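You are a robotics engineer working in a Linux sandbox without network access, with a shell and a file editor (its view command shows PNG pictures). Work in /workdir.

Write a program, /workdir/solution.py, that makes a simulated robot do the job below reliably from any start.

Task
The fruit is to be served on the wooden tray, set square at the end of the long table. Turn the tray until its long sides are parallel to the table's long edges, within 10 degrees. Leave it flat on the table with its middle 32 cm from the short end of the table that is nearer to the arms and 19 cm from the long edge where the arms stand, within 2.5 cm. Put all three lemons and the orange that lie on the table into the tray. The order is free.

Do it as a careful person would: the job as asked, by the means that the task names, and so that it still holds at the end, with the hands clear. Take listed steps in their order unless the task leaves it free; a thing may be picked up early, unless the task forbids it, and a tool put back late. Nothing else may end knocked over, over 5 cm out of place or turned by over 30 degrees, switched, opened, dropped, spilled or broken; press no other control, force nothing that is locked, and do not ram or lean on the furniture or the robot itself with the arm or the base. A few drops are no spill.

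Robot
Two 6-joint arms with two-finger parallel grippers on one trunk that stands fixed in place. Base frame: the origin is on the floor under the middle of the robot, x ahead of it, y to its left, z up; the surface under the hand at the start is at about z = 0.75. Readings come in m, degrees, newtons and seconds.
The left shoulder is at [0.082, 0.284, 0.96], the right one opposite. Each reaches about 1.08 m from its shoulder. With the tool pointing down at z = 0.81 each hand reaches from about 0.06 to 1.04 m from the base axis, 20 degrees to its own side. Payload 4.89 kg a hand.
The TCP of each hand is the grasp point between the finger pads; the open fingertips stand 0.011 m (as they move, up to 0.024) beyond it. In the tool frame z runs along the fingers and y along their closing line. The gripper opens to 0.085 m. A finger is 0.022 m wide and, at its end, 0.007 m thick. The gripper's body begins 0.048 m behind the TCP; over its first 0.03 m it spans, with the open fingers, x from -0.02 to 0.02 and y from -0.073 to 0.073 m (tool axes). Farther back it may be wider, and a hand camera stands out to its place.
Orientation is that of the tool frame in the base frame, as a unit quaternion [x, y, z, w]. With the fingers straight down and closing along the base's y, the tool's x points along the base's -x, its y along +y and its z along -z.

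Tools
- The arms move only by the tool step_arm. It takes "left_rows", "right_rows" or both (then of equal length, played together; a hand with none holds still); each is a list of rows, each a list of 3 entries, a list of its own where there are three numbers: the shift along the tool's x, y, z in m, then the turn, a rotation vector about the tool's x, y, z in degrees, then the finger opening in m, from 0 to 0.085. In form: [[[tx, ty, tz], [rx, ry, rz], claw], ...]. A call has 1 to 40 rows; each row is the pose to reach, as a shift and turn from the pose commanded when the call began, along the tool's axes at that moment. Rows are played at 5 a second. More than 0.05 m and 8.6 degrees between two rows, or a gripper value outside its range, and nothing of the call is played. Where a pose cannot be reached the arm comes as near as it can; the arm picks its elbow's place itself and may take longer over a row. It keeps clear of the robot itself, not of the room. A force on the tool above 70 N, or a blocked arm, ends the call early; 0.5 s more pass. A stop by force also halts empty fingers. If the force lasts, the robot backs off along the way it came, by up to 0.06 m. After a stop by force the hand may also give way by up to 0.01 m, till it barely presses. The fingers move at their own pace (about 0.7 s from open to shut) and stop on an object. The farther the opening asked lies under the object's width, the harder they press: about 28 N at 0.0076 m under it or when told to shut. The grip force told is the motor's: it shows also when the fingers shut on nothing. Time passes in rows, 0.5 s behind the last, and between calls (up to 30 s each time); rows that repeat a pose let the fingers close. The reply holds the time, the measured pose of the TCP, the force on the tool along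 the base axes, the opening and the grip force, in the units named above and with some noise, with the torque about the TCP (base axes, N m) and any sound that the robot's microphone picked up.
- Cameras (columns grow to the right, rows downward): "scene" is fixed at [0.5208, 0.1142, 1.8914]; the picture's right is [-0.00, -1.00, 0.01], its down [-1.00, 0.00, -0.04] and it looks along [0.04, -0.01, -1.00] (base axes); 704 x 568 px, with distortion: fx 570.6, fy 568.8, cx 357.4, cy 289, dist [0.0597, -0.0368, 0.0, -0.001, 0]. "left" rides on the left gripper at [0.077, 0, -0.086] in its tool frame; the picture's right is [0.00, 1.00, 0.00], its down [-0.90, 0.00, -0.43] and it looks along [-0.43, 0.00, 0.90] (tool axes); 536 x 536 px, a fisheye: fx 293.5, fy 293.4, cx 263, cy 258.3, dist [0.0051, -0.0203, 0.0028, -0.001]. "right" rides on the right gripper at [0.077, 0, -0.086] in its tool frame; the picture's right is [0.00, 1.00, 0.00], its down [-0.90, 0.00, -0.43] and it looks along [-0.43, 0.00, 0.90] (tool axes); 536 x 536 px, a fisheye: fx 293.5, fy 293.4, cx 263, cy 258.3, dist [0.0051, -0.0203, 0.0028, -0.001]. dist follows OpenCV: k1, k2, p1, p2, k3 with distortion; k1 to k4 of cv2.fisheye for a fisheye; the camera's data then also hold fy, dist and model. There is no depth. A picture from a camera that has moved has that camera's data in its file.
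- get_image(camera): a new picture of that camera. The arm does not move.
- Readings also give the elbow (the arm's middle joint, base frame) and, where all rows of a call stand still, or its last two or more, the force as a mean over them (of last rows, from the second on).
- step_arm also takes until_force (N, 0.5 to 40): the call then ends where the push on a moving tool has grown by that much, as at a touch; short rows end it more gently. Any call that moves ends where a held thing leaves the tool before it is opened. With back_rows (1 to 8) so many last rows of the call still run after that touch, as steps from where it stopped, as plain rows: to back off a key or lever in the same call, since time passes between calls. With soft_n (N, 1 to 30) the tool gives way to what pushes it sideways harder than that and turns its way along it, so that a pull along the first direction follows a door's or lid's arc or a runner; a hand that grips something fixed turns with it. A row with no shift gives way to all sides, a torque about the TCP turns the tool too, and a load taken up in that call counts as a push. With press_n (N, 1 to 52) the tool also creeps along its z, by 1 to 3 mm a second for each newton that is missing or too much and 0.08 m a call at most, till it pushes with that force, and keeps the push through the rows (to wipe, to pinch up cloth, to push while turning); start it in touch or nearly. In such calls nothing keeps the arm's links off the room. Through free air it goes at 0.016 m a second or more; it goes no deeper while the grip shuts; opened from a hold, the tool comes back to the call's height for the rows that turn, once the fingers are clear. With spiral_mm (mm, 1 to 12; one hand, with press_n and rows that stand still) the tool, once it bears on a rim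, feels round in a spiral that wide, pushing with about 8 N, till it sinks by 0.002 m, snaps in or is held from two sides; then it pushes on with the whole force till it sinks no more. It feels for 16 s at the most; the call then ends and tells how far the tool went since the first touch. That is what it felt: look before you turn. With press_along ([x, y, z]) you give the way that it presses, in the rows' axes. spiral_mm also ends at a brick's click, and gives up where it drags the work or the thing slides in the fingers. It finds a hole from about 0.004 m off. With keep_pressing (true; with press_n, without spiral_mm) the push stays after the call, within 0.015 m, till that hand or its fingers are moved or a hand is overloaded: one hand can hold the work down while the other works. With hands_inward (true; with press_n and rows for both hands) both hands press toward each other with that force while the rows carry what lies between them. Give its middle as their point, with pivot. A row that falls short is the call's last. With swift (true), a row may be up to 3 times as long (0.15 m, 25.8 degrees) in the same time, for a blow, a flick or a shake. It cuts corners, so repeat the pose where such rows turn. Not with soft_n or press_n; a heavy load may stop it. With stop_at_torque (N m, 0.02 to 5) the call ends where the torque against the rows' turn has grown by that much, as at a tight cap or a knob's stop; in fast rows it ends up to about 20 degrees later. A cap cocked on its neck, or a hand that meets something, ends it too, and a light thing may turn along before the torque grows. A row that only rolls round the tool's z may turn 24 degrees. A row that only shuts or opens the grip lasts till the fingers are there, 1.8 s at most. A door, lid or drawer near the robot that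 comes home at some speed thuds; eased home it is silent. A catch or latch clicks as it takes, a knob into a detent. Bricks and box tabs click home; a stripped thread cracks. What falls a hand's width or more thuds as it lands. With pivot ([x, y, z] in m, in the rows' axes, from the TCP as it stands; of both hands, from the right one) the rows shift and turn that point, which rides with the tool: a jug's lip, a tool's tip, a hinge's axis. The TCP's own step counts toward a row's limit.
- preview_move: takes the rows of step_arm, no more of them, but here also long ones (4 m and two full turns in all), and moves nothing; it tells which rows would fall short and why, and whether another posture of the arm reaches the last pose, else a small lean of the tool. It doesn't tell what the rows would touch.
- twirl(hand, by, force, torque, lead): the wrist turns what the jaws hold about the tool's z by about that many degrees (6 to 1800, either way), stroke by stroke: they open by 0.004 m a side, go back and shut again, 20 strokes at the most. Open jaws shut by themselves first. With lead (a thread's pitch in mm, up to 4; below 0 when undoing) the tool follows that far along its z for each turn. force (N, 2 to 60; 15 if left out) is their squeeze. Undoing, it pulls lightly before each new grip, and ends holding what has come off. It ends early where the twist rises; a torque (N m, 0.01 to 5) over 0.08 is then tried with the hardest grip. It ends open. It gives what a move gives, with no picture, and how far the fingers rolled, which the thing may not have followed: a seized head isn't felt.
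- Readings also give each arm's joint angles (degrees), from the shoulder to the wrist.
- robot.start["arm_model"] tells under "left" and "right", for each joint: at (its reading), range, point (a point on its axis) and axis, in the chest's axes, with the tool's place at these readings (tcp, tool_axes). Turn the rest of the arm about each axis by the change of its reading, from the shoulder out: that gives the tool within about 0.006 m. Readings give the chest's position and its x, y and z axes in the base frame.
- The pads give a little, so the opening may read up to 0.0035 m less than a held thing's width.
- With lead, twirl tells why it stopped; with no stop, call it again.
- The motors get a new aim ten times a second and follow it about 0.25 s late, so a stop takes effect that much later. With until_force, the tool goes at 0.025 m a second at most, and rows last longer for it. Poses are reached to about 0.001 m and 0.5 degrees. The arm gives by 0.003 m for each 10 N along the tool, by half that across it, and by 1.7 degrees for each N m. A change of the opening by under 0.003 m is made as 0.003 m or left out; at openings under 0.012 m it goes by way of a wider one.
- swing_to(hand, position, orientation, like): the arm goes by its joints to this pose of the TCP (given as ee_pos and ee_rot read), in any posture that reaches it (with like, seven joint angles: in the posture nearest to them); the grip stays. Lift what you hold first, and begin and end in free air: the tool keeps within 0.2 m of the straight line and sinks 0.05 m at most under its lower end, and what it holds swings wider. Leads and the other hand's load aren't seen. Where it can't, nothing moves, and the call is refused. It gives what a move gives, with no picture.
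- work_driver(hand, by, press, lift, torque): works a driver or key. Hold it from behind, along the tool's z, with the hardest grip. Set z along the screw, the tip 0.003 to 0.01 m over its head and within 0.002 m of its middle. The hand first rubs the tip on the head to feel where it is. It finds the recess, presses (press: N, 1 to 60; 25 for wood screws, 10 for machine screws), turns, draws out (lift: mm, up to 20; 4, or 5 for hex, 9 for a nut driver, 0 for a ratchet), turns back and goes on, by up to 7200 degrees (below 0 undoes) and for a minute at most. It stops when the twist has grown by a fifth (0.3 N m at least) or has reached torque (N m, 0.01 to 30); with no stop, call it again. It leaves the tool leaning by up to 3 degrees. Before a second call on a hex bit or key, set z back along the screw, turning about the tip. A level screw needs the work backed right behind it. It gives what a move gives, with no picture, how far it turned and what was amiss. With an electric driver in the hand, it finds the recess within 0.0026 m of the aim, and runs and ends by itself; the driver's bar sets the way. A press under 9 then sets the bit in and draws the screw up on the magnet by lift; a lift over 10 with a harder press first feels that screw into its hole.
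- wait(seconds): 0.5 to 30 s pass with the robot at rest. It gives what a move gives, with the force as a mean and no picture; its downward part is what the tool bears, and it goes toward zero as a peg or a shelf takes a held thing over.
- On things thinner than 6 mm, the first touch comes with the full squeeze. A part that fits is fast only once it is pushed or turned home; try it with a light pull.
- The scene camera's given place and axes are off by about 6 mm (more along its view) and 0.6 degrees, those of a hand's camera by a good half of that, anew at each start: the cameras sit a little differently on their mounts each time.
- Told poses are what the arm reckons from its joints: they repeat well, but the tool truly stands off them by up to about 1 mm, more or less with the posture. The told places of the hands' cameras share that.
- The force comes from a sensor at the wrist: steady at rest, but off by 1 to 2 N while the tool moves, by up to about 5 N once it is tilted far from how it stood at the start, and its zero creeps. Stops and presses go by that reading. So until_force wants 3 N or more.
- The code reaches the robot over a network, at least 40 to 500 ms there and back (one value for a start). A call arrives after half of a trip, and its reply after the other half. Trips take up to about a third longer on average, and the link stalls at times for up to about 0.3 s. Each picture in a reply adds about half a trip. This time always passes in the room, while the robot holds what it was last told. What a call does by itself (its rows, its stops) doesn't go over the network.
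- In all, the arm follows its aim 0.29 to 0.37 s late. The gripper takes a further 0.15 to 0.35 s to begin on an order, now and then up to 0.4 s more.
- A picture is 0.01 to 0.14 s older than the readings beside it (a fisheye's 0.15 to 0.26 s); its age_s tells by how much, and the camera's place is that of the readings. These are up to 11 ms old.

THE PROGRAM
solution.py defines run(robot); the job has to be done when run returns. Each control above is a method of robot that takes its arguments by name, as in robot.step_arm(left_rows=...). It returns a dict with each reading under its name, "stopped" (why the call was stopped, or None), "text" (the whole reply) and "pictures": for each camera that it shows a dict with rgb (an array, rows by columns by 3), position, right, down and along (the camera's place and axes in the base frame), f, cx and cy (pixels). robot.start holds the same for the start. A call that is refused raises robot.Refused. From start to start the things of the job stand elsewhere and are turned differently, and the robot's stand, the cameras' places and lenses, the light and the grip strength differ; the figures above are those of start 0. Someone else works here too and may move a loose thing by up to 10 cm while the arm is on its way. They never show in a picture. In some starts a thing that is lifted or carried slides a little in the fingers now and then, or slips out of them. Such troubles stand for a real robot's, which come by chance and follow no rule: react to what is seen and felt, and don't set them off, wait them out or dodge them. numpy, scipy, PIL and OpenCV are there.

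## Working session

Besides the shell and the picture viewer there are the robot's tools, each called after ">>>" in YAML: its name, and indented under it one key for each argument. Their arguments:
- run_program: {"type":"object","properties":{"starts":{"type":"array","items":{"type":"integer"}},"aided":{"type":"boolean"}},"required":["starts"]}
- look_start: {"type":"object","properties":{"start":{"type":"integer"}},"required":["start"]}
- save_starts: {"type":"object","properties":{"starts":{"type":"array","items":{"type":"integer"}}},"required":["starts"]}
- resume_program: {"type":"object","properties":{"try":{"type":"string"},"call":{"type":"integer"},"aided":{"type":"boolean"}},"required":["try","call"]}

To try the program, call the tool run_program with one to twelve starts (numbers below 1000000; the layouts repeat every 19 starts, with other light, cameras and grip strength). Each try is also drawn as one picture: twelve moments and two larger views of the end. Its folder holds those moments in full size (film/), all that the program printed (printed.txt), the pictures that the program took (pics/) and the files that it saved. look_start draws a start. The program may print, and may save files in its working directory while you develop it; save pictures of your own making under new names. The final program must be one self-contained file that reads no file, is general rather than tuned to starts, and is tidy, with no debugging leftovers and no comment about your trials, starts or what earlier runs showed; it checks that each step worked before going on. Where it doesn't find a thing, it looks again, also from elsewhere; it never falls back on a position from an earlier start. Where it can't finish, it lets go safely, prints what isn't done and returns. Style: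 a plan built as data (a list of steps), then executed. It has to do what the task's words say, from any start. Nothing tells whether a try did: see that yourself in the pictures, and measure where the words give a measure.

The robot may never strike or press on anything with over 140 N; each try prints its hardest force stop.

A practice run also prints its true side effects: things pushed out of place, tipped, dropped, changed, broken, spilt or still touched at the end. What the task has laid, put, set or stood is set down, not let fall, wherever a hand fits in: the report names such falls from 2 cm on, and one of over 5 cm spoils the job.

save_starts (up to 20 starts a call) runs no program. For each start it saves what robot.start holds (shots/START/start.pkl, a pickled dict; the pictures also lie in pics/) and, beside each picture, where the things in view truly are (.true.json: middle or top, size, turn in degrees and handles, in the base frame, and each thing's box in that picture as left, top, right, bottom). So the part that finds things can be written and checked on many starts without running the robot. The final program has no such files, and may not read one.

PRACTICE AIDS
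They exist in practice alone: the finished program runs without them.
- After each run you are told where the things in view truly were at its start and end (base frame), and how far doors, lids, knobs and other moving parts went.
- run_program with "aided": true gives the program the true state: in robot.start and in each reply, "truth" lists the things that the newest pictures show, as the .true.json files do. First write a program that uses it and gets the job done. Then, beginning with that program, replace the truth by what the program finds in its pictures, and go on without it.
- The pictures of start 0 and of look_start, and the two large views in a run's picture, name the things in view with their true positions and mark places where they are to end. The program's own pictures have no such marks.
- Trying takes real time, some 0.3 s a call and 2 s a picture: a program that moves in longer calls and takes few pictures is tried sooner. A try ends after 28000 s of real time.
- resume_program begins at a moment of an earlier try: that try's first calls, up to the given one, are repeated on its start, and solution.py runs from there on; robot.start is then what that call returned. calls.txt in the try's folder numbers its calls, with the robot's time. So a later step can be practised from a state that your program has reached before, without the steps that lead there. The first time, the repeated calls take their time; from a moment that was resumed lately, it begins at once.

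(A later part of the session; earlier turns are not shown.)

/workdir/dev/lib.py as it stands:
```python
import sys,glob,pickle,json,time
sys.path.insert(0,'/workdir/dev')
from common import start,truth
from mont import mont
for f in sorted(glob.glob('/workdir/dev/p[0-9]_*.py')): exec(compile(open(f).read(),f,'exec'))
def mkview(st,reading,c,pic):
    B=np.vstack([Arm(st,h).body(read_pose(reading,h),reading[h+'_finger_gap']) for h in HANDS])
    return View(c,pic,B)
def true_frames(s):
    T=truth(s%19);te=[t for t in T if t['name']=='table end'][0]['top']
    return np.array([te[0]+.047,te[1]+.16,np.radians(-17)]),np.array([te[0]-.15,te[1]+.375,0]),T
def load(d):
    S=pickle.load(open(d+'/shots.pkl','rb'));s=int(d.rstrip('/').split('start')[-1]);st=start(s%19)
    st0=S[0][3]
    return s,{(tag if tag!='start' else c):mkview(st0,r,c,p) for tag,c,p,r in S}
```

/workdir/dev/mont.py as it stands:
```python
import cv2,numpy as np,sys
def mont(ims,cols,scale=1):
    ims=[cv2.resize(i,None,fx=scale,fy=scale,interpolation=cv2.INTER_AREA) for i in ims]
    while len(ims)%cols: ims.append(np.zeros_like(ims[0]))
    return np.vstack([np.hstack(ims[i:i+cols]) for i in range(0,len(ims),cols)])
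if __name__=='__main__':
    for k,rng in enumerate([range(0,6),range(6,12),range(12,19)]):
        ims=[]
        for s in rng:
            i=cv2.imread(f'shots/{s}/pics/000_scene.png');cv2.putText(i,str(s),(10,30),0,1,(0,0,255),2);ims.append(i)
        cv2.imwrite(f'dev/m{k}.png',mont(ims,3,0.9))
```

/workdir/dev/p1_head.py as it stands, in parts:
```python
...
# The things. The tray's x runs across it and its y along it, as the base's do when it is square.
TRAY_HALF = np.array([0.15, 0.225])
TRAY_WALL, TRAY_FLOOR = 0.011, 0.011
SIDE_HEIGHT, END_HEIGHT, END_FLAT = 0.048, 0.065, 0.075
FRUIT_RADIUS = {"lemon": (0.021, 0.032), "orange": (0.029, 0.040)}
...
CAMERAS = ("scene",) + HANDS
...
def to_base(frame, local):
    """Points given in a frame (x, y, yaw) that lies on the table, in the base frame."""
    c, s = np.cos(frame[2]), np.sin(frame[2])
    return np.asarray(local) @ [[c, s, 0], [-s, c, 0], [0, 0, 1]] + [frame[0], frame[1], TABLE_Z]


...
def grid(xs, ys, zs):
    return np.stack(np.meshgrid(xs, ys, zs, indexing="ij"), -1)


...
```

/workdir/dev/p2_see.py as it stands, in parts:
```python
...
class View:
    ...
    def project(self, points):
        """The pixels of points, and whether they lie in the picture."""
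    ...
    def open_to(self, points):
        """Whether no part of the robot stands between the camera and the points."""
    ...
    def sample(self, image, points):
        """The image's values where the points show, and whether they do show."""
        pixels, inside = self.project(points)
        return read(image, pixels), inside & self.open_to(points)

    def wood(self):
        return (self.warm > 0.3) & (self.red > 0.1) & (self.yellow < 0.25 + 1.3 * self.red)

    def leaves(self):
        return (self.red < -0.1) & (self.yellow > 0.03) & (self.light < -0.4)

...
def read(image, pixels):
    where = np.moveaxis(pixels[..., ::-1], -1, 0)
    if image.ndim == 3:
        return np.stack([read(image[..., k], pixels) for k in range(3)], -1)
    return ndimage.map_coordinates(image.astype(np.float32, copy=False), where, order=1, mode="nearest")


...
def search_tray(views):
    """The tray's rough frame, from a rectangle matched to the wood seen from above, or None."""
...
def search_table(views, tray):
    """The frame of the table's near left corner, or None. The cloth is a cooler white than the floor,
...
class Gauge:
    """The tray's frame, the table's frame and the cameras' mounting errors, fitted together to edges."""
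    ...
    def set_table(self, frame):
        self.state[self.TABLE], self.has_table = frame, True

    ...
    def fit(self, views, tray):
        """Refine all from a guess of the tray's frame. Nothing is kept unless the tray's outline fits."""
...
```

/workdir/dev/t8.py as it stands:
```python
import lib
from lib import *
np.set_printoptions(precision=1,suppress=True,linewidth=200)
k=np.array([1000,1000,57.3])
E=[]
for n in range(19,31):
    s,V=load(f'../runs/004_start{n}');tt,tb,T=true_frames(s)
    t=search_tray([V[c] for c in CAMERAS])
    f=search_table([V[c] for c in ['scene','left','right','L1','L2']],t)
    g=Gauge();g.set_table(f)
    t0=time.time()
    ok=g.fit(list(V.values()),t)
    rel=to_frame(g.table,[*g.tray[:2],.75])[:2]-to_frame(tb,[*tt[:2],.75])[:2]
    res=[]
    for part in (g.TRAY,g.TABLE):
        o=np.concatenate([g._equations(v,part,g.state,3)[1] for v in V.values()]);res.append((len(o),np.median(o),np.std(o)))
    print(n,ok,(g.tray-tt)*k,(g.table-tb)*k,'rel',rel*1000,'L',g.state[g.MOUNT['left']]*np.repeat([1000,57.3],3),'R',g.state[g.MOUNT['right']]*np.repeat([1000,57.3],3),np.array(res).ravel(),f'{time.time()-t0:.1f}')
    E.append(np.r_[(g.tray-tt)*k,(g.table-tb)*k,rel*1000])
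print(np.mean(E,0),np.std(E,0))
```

```bash
cd /workdir/dev; sed -i 's/TRAY_HALF = np.array(\[0.15, 0.225\])/TRAY_HALF = np.array([0.155, 0.229])/; s/TRAY_WALL, TRAY_FLOOR = 0.011, 0.011/TRAY_WALL, TRAY_FLOOR = 0.015, 0.011/; s/SIDE_HEIGHT, END_HEIGHT, END_FLAT = 0.048,/SIDE_HEIGHT, END_HEIGHT, END_FLAT = 0.045,/' p1_head.py; python t8.py; python -c "
import numpy as np
d=np.load('plant.npz');print({k:(d[k].shape,d[k].dtype) for k in d})"; cat views.py common.py | head -40
```

```text
19 True [ 0.6  2.  -0.1] [4.2 3.4 0.2] rel [-4.4 -2.2] L [ 1.7  2.  -5.8  0.3 -0.1 -0.2] R [ 0.9  3.   0.5  0.1  0.1 -0. ] [902.   -0.1   1.1 214.    0.1   1. ] 0.2
20 True [ 0.1 -0.6  0. ] [ 5.9  0.9 -0.1] rel [-5.6 -1.3] L [ 1.1 -0.9  5.6  0.2  0.1  0.2] R [-2.8 -2.7 -1.3  0.   0.2 -0.1] [988.   -0.1   1.1 284.    0.    0.7] 0.2
21 True [1.1 0.1 0.2] [5.3 1.3 0.1] rel [-4.5 -1.5] L [1.6 0.3 1.2 0.2 0.  0.1] R [ 1.8  0.3  3.4 -0.2  0.1  0. ] [1021.    -0.     1.   200.    -0.     0.9] 0.2
22 True [-0.3  1.   0.1] [4.5 0.8 0.2] rel [-5.4 -0.4] L [ 4.6  0.1  2.7  0.4 -0.2  0.2] R [ 0.9  0.   0.   0.1  0.1 -0.1] [966.   -0.    0.9 192.    0.    0.7] 0.2
23 True [ 0.1  1.4 -0. ] [4.4 1.7 0.1] rel [-4.6 -0.6] L [ 1.1 -1.4  2.4 -0.  -0.2  0.1] R [-2.  -0.1  0.5  0.2  0.1  0.1] [1061.     0.1    0.9  258.    -0.1    0.6] 0.2
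24 True [0.1 1.1 0.1] [4.8 1.1 0.2] rel [-5.3 -0.5] L [ 2.3  1.6  2.5  0.   0.4 -0.1] R [-3.4 -0.8  0.9  0.1  0.2  0.1] [910.   -0.    1.  196.   -0.    0.8] 0.2
25 True [-0.   0.8  0.1] [4.2 1.8 0.2] rel [-4.9 -1.7] L [-0.4 -1.8 -6.2  0.2  0.   0.1] R [-1.2  1.7 -0.5  0.3 -0.2 -0.2] [930.   -0.1   0.8 191.   -0.    0.5] 0.2
26 True [-0.5  0.3  0.2] [3.9 0.2 0.3] rel [-5.4 -0.8] L [ 2.3 -0.9 -4.3  0.1  0.1  0.1] R [ 0.7  2.  -3.4  0.  -0.1  0.1] [1007.    -0.     0.9  208.     0.     0.6] 0.2
27 True [-0.1  1.2  0.1] [4.6 2.2 0.1] rel [-5.2 -1.4] L [ 1.6 -0.7  8.3  0.2 -0.   0.1] R [-2.   0.7 -1.5  0.3  0.   0. ] [912.    0.    1.2 197.    0.    0.7] 0.2
28 True [0.3 0.4 0. ] [5.8 1.2 0. ] rel [-5.5 -0.9] L [ 0.9 -0.8 -1.4  0.  -0.1  0.5] R [ 1.8 -0.   1.7 -0.2  0.1  0.1] [945.   -0.1   1.  182.   -0.    0.7] 0.2
29 True [0.2 0.4 0. ] [4.7 0.4 0.1] rel [-4.8 -0.3] L [ 3.6  0.5 -5.   0.3 -0.2  0.3] R [ 2.9  3.5  0.5  0.1 -0.   0. ] [964.   -0.    1.  209.    0.    0.7] 0.2
30 True [-1.1  0.3  0. ] [ 4.9  0.6 -0.1] rel [-5.7 -0. ] L [ 3.9  2.1 -5.4  0.2 -0.   0.4] R [ 2.   0.3 -2.1  0.2 -0.1 -0.1] [910.   -0.1   0.8 291.   -0.    0.6] 0.2
[ 0.   0.7  0.1  4.8  1.3  0.1 -5.1 -1. ] [0.5 0.6 0.1 0.6 0.9 0.1 0.4 0.6]
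{'P': ((178408, 3), dtype('float32'))}
from common import *
def offs(s):
    te=[t for t in truth(s%19) if t['name']=='table end'][0]['top']
    return np.array([0.69-te[0],0.2-te[1],0])
def allviews():
    V=[]
    for s in range(19):
        st=start(s)
        for c in('scene','left','right'):
            cam=dict(st['pictures'][c]);cam['position']=cam['position']+offs(s);V.append((s,c,cam))
    for tag,c,cam,r in pickle.load(open('/workdir/runs/003_start0/shots.pkl','rb')): V.append((-1,c,cam))
    return V
import pickle,json,numpy as np,glob
def start(s): return pickle.load(open(f'/workdir/shots/{s}/start.pkl','rb'))
def truth(s):
    out=[];seen=set()
    for c in ['scene','left','right']:
        for t in json.load(open(f'/workdir/shots/{s}/pics/000_{c}.true.json'))['things']:
            k=(t['name'],tuple(t.get('centre',t.get('top',[]))))
            if k not in seen: seen.add(k);out.append(t)
    return out
```

```bash
cd /workdir/dev; cat >> lib.py <<'E'
def fitted(n):
    s,V=load(f'/workdir/runs/004_start{n}');tt,tb,T=true_frames(s)
    t=search_tray([V[c] for c in CAMERAS])
    g=Gauge();g.set_table(search_table([V[c] for c in ['scene','left','right','L1','L2']],t));g.fit(list(V.values()),t)
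    return V,g,np.array([tb[0]-.54,tb[1]-.575,0]),T
E
cat > t10.py <<'E'
from lib import *
import matplotlib;matplotlib.use('Agg');import matplotlib.pyplot as plt
P0=np.load('plant.npz')['P']
def carve(views,table,maskf):
    pts=to_base(table,grid(np.arange(-.15,.6,.01),np.arange(-1.25,.1,.01),np.arange(.015,.55,.01)).reshape(-1,3))
    cnt=np.zeros(len(pts))
    for v in views:
        m=ndimage.maximum_filter(maskf(v),5)
        px,ins=v.project(pts)
        hit=read(m,px)>.5
        ins[ins]=v.open_to(pts[ins])
        keep=hit|~ins
        pts,cnt=pts[keep],(cnt+(hit&ins))[keep]
    return pts,cnt
fig,ax=plt.subplots(4,4,figsize=(20,16))
for i,n in enumerate((19,20,24,30)):
    V,g,off,T=fitted(n);t0=time.time()
    views=[V[k] for k in ('S','R2','R3','L3','R1','L1','L2','right','left')]
    p,c=carve(views,g.table,lambda v:v.leaves()|v.wood()|(v.light<-1.7));print(len(p),time.time()-t0)
    p=p-off
    for j,m in enumerate((2,3)):
        q=p[c>=m];q=q[np.argsort(q[:,2])]
        a=ax[i,2*j];a.scatter(-q[:,1],q[:,0],c=q[:,2],s=12,marker='s',cmap='turbo',vmin=.75,vmax=1.3);a.set_aspect(1);a.set_xlim(-.7,.7);a.set_ylim(.35,1.2)
        q=q[(q[:,1]>-.33)&(q[:,1]<0)]
        a=ax[i,2*j+1];a.scatter(q[:,0],q[:,2],c=q[:,1],s=12,marker='s');r=P0[(P0[:,1]>-.33)][::20];a.scatter(r[:,0],r[:,2],c='r',s=.5);a.set_aspect(1);a.set_xlim(.35,1.2);a.grid()
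plt.tight_layout();plt.savefig('a.png',dpi=90)
E
python t10.py
```

```text
Traceback (most recent call last):
  File "/workdir/dev/t10.py", line 2, in <module>
    import matplotlib;matplotlib.use('Agg');import matplotlib.pyplot as plt
    ^^^^^^^^^^^^^^^^^
ModuleNotFoundError: No module named 'matplotlib'
```

View /workdir/dev/a.png

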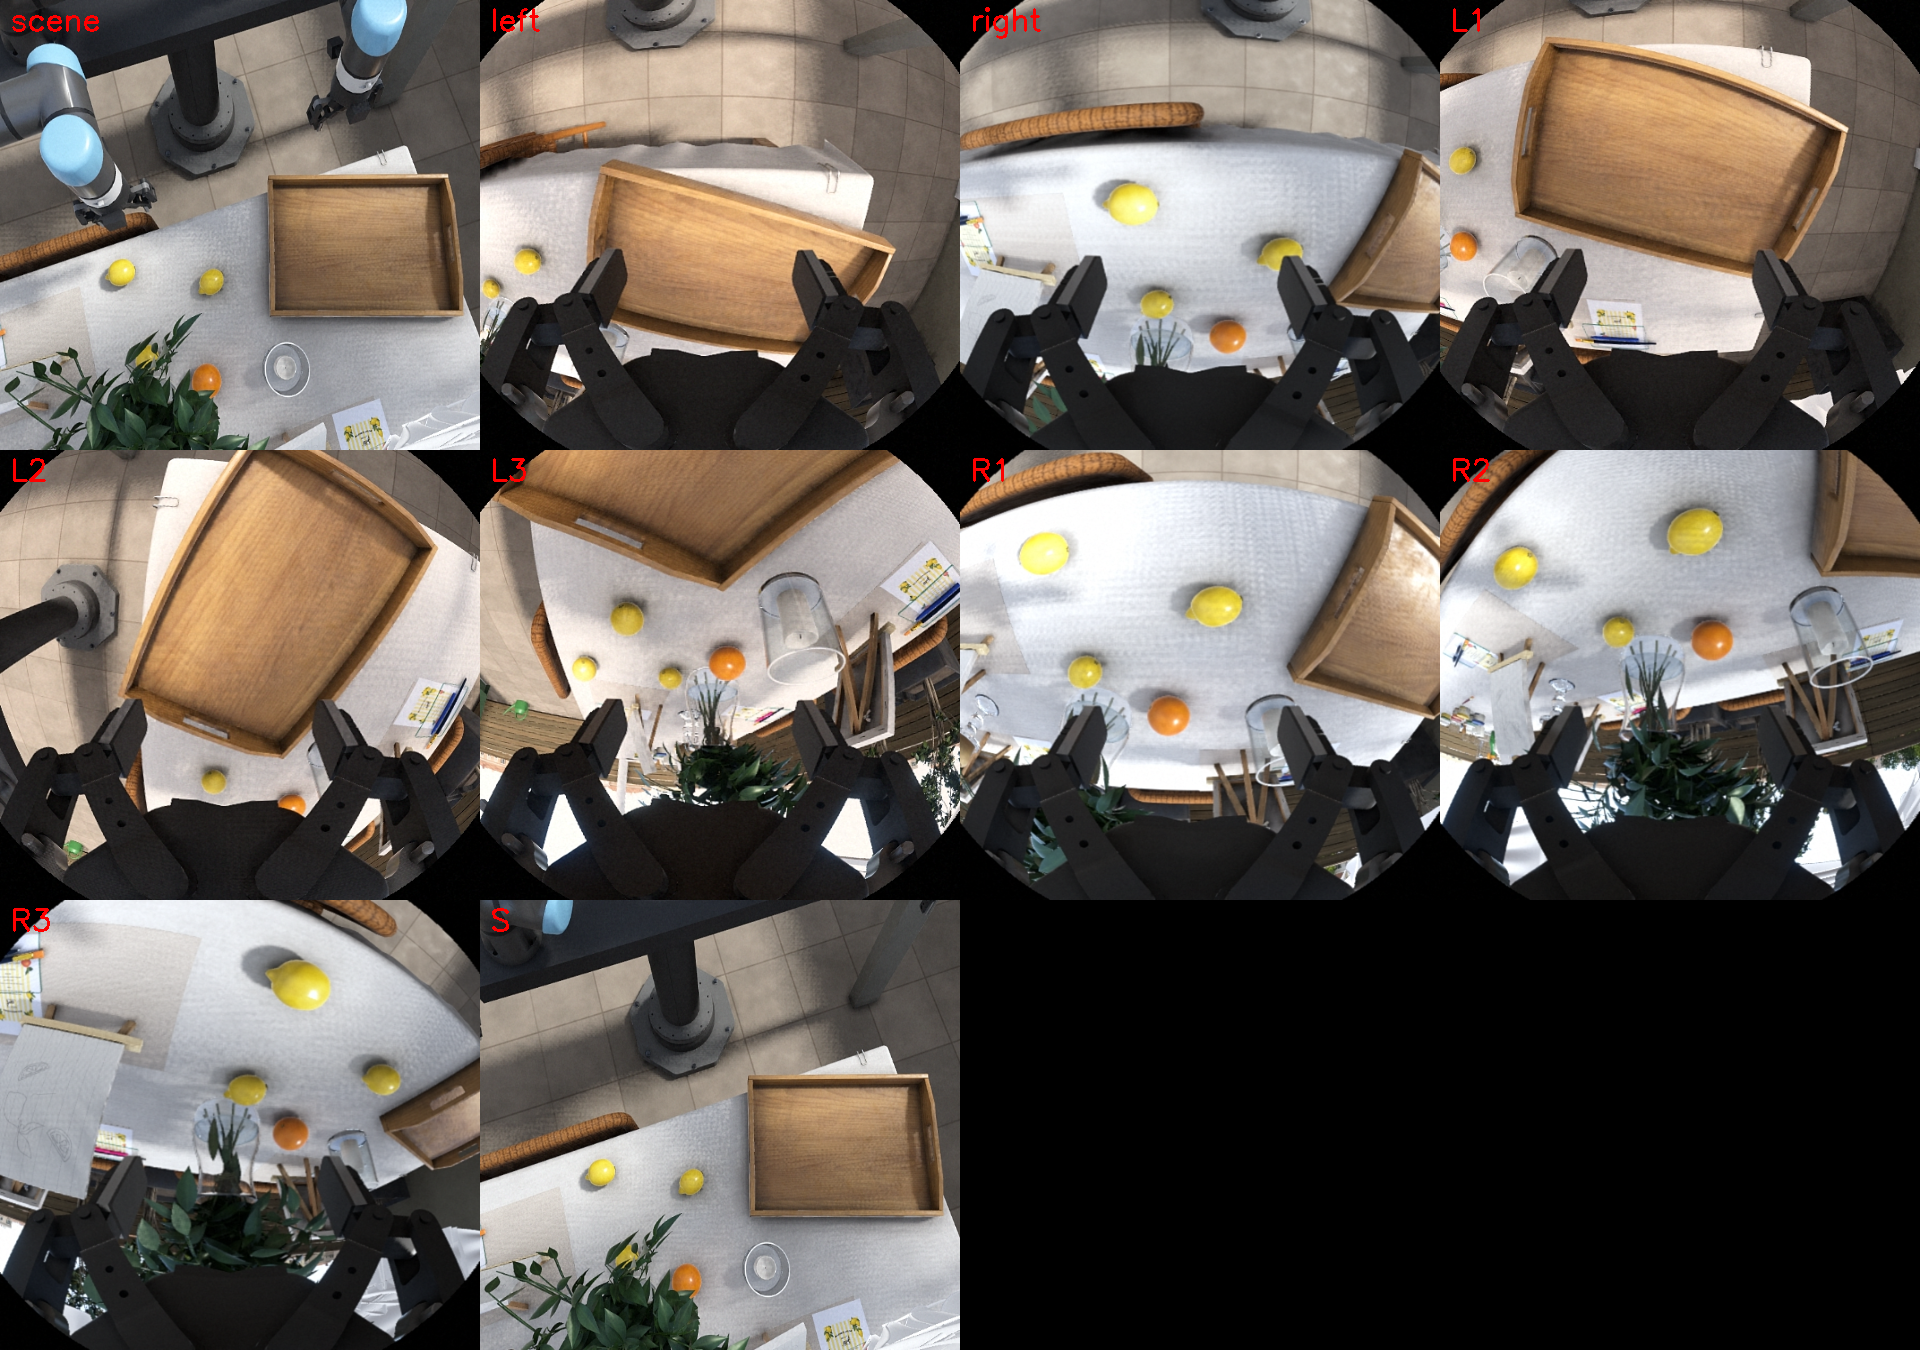

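```bash
cd /workdir/dev; cat >> lib.py <<'E'
def plot(xy,c,lim,scale=400,size=4,extra=None):
    (x0,x1),(y0,y1)=lim;im=np.full((int((y1-y0)*scale),int((x1-x0)*scale),3),255,'u1')
    f=lambda p:(int((p[0]-x0)*scale),int((y1-p[1])*scale))
    for g in np.arange(np.ceil(x0*10),x1*10)/10:cv2.line(im,f((g,y0)),f((g,y1)),(220,)*3);cv2.putText(im,f'{g:.1f}',f((g,y0+.005)),0,.3,(0,0,0))
    for g in np.arange(np.ceil(y0*10),y1*10)/10:cv2.line(im,f((x0,g)),f((x1,g)),(220,)*3);cv2.putText(im,f'{g:.1f}',f((x0,g)),0,.3,(0,0,0))
    if len(xy):
      col=cv2.applyColorMap((np.clip(c,0,1)*255).astype('u1')[:,None],cv2.COLORMAP_TURBO)[:,0]
      for p,k in zip(xy,col):
        a,b=f(p);im[max(b-size//2,0):max(b+size//2+1,0),max(a-size//2,0):max(a+size//2+1,0)]=k
    if extra is not None:
        for p in extra:cv2.circle(im,f(p),0,(0,0,0))
    return im
E
cat > t10.py <<'E'
from lib import *
P0=np.load('plant.npz')['P']
def carve(views,table,maskf):
    pts=to_base(table,grid(np.arange(-.15,.6,.01),np.arange(-1.25,.1,.01),np.arange(.015,.55,.01)).reshape(-1,3))
    cnt=np.zeros(len(pts))
    for v in views:
        m=ndimage.maximum_filter(maskf(v),5)
        px,ins=v.project(pts)
        hit=read(m,px)>.5
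        ins[ins]=v.open_to(pts[ins])
        keep=hit|~ins
        pts,cnt=pts[keep],(cnt+(hit&ins))[keep]
    return pts,cnt
ims=[]
for i,n in enumerate((19,20,24,30)):
    V,g,off,T=fitted(n);t0=time.time()
    views=[V[k] for k in ('S','R2','R3','L3','R1','L1','L2','right','left')]
    p,c=carve(views,g.table,lambda v:v.leaves()|v.wood()|(v.light<-1.7));print(len(p),time.time()-t0)
    p=p-off;row=[]
    for j,m in enumerate((2,3)):
        q=p[c>=m];q=q[np.argsort(q[:,2])]
        row.append(plot(np.c_[-q[:,1],q[:,0]],(q[:,2]-.75)/.55,((-.65,.65),(.375,1.125))))
        q=q[(q[:,1]>-.33)&(q[:,1]<0)];q=q[np.argsort(q[:,1])];r=P0[(P0[:,1]>-.33)][::20]
        row.append(plot(q[:,[0,2]],(q[:,1]+.33)/.33,((.375,1.125),(.625,1.375)),extra=r[:,[0,2]]))
    ims.append(np.hstack(row))
cv2.imwrite('a.png',np.vstack(ims))
E
python t10.py
```

```text
173457 0.34316301345825195
198480 0.35800933837890625
228889 0.3697085380554199
228256 0.34592247009277344
```

View /workdir/dev/a.png

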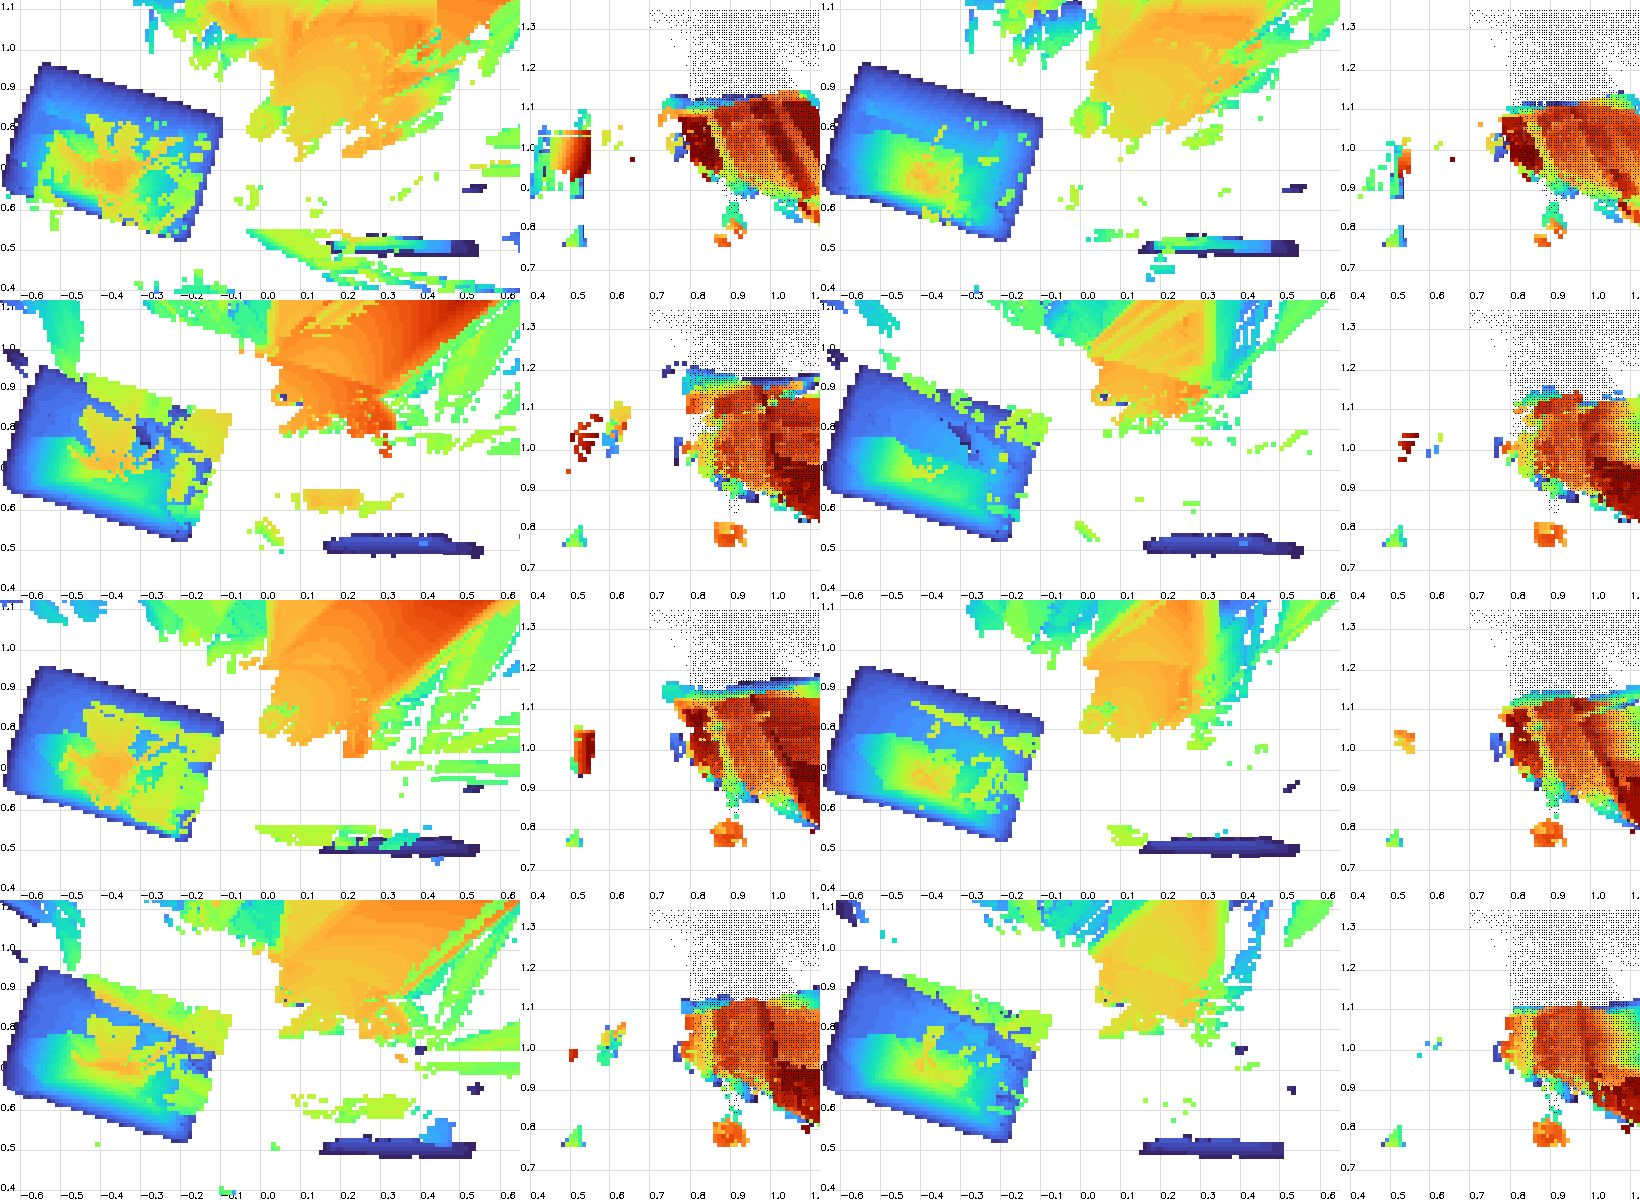

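```bash
cd /workdir/dev; cat > t11.py <<'E'
from lib import *
np.set_printoptions(precision=3,suppress=True,linewidth=200)
def pooled(views,images,points):
    total,count=np.zeros(points.shape[:-1]),np.zeros(points.shape[:-1])
    for v,im in zip(views,images):
        val,seen=v.sample(im,points);total+=val*seen;count+=seen
    return total/np.maximum(count,2)
def glasses(views,table):
    cell=.004
    lines=[np.clip(np.abs(v.light-cv2.medianBlur(v.light,5))/.05,0,1) for v in views]
    lines=[np.clip(np.abs(v.light-cv2.GaussianBlur(v.light,(0,0),2))/.08,0,1) for v in views]
    span=np.arange(-20,21)*cell;rr=np.hypot(*np.meshgrid(span,span))
    best=None
    for z in np.arange(.08,.2,.005):
        P=to_base(table,grid(np.arange(0,.6,cell),np.arange(-1,0,cell),[z])[:,:,0])
        m=pooled(views,lines,P).astype('f4')
        for r in np.arange(.03,.065,.003):
            on=np.exp(-((rr-r)/.003)**2);off=np.exp(-((np.abs(rr-r)-.012)/.004)**2)
            sc=cv2.filter2D(m,-1,(on/on.sum()-off/off.sum()).astype('f4'))
            if best is None:best=np.zeros(sc.shape+(5,))
            b=sc>best[...,0];best[b]=np.c_[sc[b],P[b],np.full(b.sum(),r)]
    out=[]
    for k in range(3):
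        g=best.reshape(-1,5)[best[...,0].argmax()].copy();out.append(g)
        best[np.hypot(best[...,1]-g[1],best[...,2]-g[2])<.08]=0
    return out
def vase(views,table):
    P=to_base(table,grid(np.arange(0,.6,.004),np.arange(-1.2,0,.004),np.arange(.05,.19,.01)))
    ims=[ndimage.uniform_filter((v.leaves()|(v.light<-1.3)&(v.red<.05)).astype('f4'),5) for v in views]
    val,seen=zip(*[v.sample(im,P) for v,im in zip(views,ims)]);val=np.array(val);seen=np.array(seen)
    sc=(np.where(seen,val,1).min(0)*(seen.sum(0)>=3)).mean(-1)
    sc=ndimage.gaussian_filter(sc,2);i=np.unravel_index(sc.argmax(),sc.shape)
    s2=sc.copy();s2[np.linalg.norm(P[:,:,0]-P[i][0],axis=-1)<.06]=0;j=np.unravel_index(s2.argmax(),sc.shape)
    return np.r_[sc.max(),P[i][0]],np.r_[s2.max(),P[j][0]]
for n in range(19,31):
    V,g,off,T=fitted(n);t0=time.time()
    G=glasses([V[k] for k in ('S','R2','R3','L3')],g.table)
    a,b=vase([V[k] for k in ('R2','R3','L3','R1','right')],g.table)
    print(n,*[q-np.r_[0,off,0] for q in G[:2]],'vase',a-np.r_[0,off],b-np.r_[0,off],f'{time.time()-t0:.1f}')
E
python t11.py
```

```text
19 [0.262 0.922 0.092 0.89  0.045] [0.246 1.141 0.277 0.835 0.033] vase [ 0.354  0.911 -0.212  0.8  ] [ 0.217  0.959 -0.268  0.8  ] 2.5
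20 [0.26  1.141 0.015 0.935 0.03 ] [0.211 0.634 0.448 0.945 0.033] vase [0.399 1.006 0.499 0.8  ] [0.347 0.97  0.452 0.8  ] 2.5
21 [0.281 1.142 0.325 0.92  0.033] [ 0.251  0.546 -0.168  0.94   0.03 ] vase [ 0.303  0.91  -0.207  0.8  ] [0.213 0.905 0.441 0.8  ] 2.5
22 [0.227 0.546 0.14  0.83  0.036] [ 0.208  0.727 -0.424  0.83   0.039] vase [ 0.161  1.003 -0.255  0.8  ] [ 0.128  0.919 -0.211  0.8  ] 2.5
23 [ 0.224  0.625 -0.235  0.94   0.03 ] [0.213 0.545 0.241 0.855 0.03 ] vase [ 0.479  0.909 -0.211  0.8  ] [0.346 0.964 0.537 0.8  ] 2.5
24 [0.231 0.926 0.093 0.885 0.048] [0.22  1.142 0.274 0.83  0.042] vase [ 0.393  0.911 -0.207  0.8  ] [ 0.242  1.143 -0.186  0.8  ] 2.4
25 [ 0.208  0.659 -0.423  0.94   0.03 ] [0.204 0.952 0.574 0.94  0.042] vase [ 0.257  0.907 -0.214  0.8  ] [ 0.173  1.075 -0.433  0.8  ] 2.5
26 [0.184 1.022 0.093 0.935 0.03 ] [0.183 1.008 0.573 0.83  0.033] vase [ 0.327  1.08  -0.43   0.8  ] [ 0.286  0.907 -0.211  0.8  ] 2.5
27 [0.251 0.922 0.094 0.89  0.048] [0.242 0.981 0.574 0.91  0.054] vase [ 0.223  0.906 -0.21   0.8  ] [ 0.217  1.035 -0.29   0.8  ] 2.6
28 [ 0.213  0.954 -0.424  0.92   0.039] [0.2   1.142 0.344 0.91  0.036] vase [ 0.202  1.058 -0.348  0.8  ] [ 0.201  0.906 -0.208  0.8  ] 2.5
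29 [0.22  0.913 0.084 0.945 0.045] [0.219 0.609 0.131 0.885 0.03 ] vase [0.284 1.021 0.528 0.8  ] [ 0.242  0.91  -0.208  0.8  ] 2.6
30 [0.285 0.924 0.087 0.885 0.045] [0.21  0.545 0.492 0.84  0.03 ] vase [ 0.315  0.908 -0.213  0.8  ] [ 0.258  1.028 -0.293  0.8  ] 2.6
```

```bash
cd /workdir/dev; cat > t12.py <<'E'
from lib import *
ims=[]
for n in range(19,31):
    V,g,off,T=fitted(n)
    for k in ('S','R2','L3','R3'):
        P=grid(np.linspace(.11,-.11,150),np.linspace(.11,-.11,150),[0])[:,:,0]+[.926,.091,.886]+off
        v=V[k];im=v.sample(v.picture['rgb'].astype('f4'),P)[0].clip(0,255).astype('u1')[...,::-1]
        ims.append(np.ascontiguousarray(im))
cv2.imwrite('a.png',mont(ims,12))
E
python t12.py
```

```text
(no output)
```

View /workdir/dev/a.png

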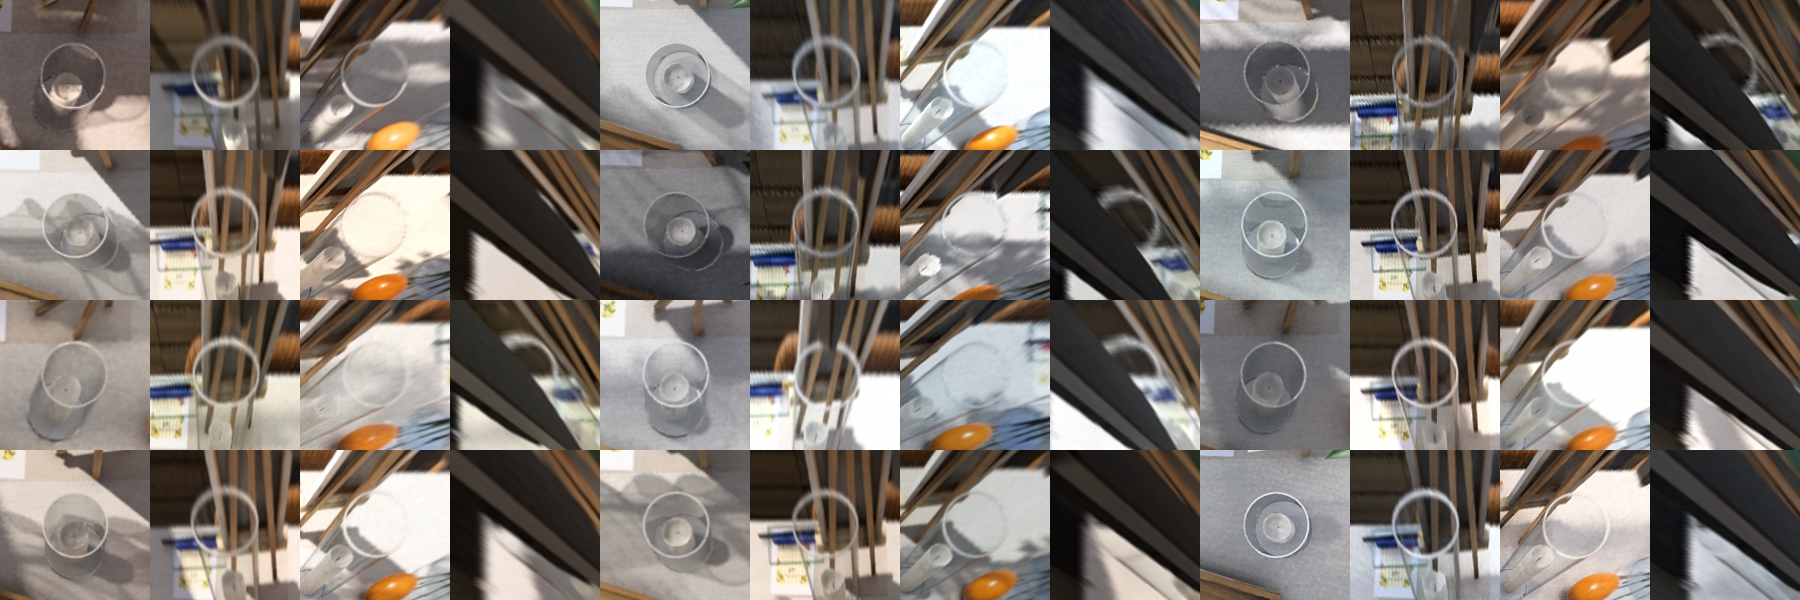

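```bash
cd /workdir/dev; cat > t11.py <<'E'
from lib import *
np.set_printoptions(precision=3,suppress=True,linewidth=200)
def pooled(views,images,points):
    total,count=np.zeros(points.shape[:-1]),np.zeros(points.shape[:-1])
    for v,im in zip(views,images):
        val,seen=v.sample(im,points);total+=val*seen;count+=seen
    return total/np.maximum(count,2)
def glasses(views,table):
    cell=.003
    lines=[np.clip((v.light-cv2.GaussianBlur(v.light,(0,0),1.5))/.02,-1,1) for v in views]
    span=np.arange(-26,27)*cell;rr=np.hypot(*np.meshgrid(span,span))
    best=None
    for z in np.arange(.08,.2,.004):
        P=to_base(table,grid(np.arange(0,.55,cell),np.arange(-1,0,cell),[z])[:,:,0])
        m=pooled(views,lines,P).astype('f4')
        for r in np.arange(.03,.065,.003):
            on=np.exp(-((rr-r)/.002)**2);off=np.exp(-((np.abs(rr-r)-.007)/.002)**2)
            sc=cv2.filter2D(m,-1,(on/on.sum()-off/off.sum()).astype('f4'),borderType=cv2.BORDER_CONSTANT)
            if best is None:best=np.zeros(sc.shape+(5,))
            b=sc>best[...,0];best[b]=np.c_[sc[b],P[b],np.full(b.sum(),r)]
    out=[]
    for k in range(3):
        g=best.reshape(-1,5)[best[...,0].argmax()].copy();out.append(g)
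        best[np.hypot(best[...,1]-g[1],best[...,2]-g[2])<.08]=0
    return out
def vase(views,table):
    P=to_base(table,grid(np.arange(0,.55,.004),np.arange(-1.2,0,.004),np.arange(.04,.14,.01)))
    ims=[ndimage.uniform_filter(((v.light<cv2.medianBlur((v.light*40+180).clip(0,255).astype('u1'),41)/40-4.5-.35)&(v.red<-.0)).astype('f4'),5) for v in views]
    val,seen=zip(*[v.sample(im,P) for v,im in zip(views,ims)]);val=np.array(val);seen=np.array(seen)
    sc=(np.where(seen,val,1).min(0)*(seen.sum(0)>=3)).mean(-1)
    sc=ndimage.gaussian_filter(sc,2);i=np.unravel_index(sc.argmax(),sc.shape)
    s2=sc.copy();s2[np.linalg.norm(P[:,:,0]-P[i][0],axis=-1)<.06]=0;j=np.unravel_index(s2.argmax(),sc.shape)
    return np.r_[sc.max(),P[i][0]],np.r_[s2.max(),P[j][0]]
for n in range(19,31):
    V,g,off,T=fitted(n);t0=time.time()
    G=glasses([V[k] for k in ('S','R2','L3')],g.table)
    a,b=vase([V[k] for k in ('R2','R3','L3','R1')],g.table)
    print(n,*[q-np.r_[0,off,0] for q in G[:2]],'vase',a-np.r_[0,off],b-np.r_[0,off],f'{time.time()-t0:.1f}')
E
python t11.py
```

```text
19 [0.824 0.927 0.093 0.886 0.048] [0.493 0.84  0.075 0.922 0.036] vase [ 0.089  0.907 -0.212  0.79 ] [ 0.001  0.943 -0.26   0.79 ] 2.7
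20 [0.643 0.929 0.089 0.886 0.048] [0.418 0.845 0.077 0.918 0.036] vase [ 0.2    0.909 -0.212  0.79 ] [ 0.001  1.093 -0.113  0.79 ] 2.7
21 [0.697 0.93  0.09  0.886 0.048] [ 0.445  0.612 -0.091  0.942  0.033] vase [ 0.22   0.914 -0.211  0.79 ] [ 0.01   0.951 -0.259  0.79 ] 2.7
22 [0.59  0.93  0.09  0.886 0.048] [ 0.464  0.823 -0.39   0.89   0.03 ] vase [ 0.067  0.915 -0.207  0.79 ] [ 0.01   0.971 -0.239  0.79 ] 2.8
23 [0.657 0.926 0.09  0.886 0.048] [0.512 0.776 0.096 0.938 0.03 ] vase [ 0.286  0.909 -0.211  0.79 ] [ 0.016  0.945 -0.259  0.79 ] 2.7
24 [0.697 0.927 0.09  0.886 0.048] [ 0.381  0.88  -0.243  0.85   0.033] vase [ 0.246  0.907 -0.207  0.79 ] [ 0.004  0.943 -0.255  0.79 ] 2.6
25 [0.874 0.927 0.091 0.886 0.048] [0.47  1.038 0.058 0.878 0.03 ] vase [ 0.159  0.903 -0.21   0.79 ] [ 0.015  0.939 -0.258  0.79 ] 2.6
26 [0.563 0.927 0.09  0.886 0.048] [ 0.458  0.847 -0.066  0.93   0.033] vase [ 0.154  0.911 -0.215  0.79 ] [ 0.033  0.94  -0.307  0.79 ] 2.7
27 [0.845 0.927 0.091 0.886 0.048] [ 0.434  0.885 -0.074  0.83   0.033] vase [ 0.199  0.91  -0.21   0.79 ] [ 0.     0.946 -0.258  0.79 ] 2.7
28 [0.649 0.927 0.089 0.886 0.048] [ 0.486  0.684 -0.394  0.83   0.03 ] vase [ 0.085  0.914 -0.208  0.79 ] [ 0.001  0.846 -0.22   0.79 ] 2.7
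29 [0.897 0.926 0.089 0.886 0.048] [ 0.42   0.993 -0.298  0.934  0.03 ] vase [ 0.194  0.91  -0.208  0.79 ] [ 0.006  0.926 -0.28   0.79 ] 2.6
30 [0.699 0.925 0.088 0.886 0.048] [0.408 1.027 0.106 0.846 0.06 ] vase [ 0.275  0.908 -0.209  0.79 ] [ 0.003  0.884 -0.265  0.79 ] 2.6
```

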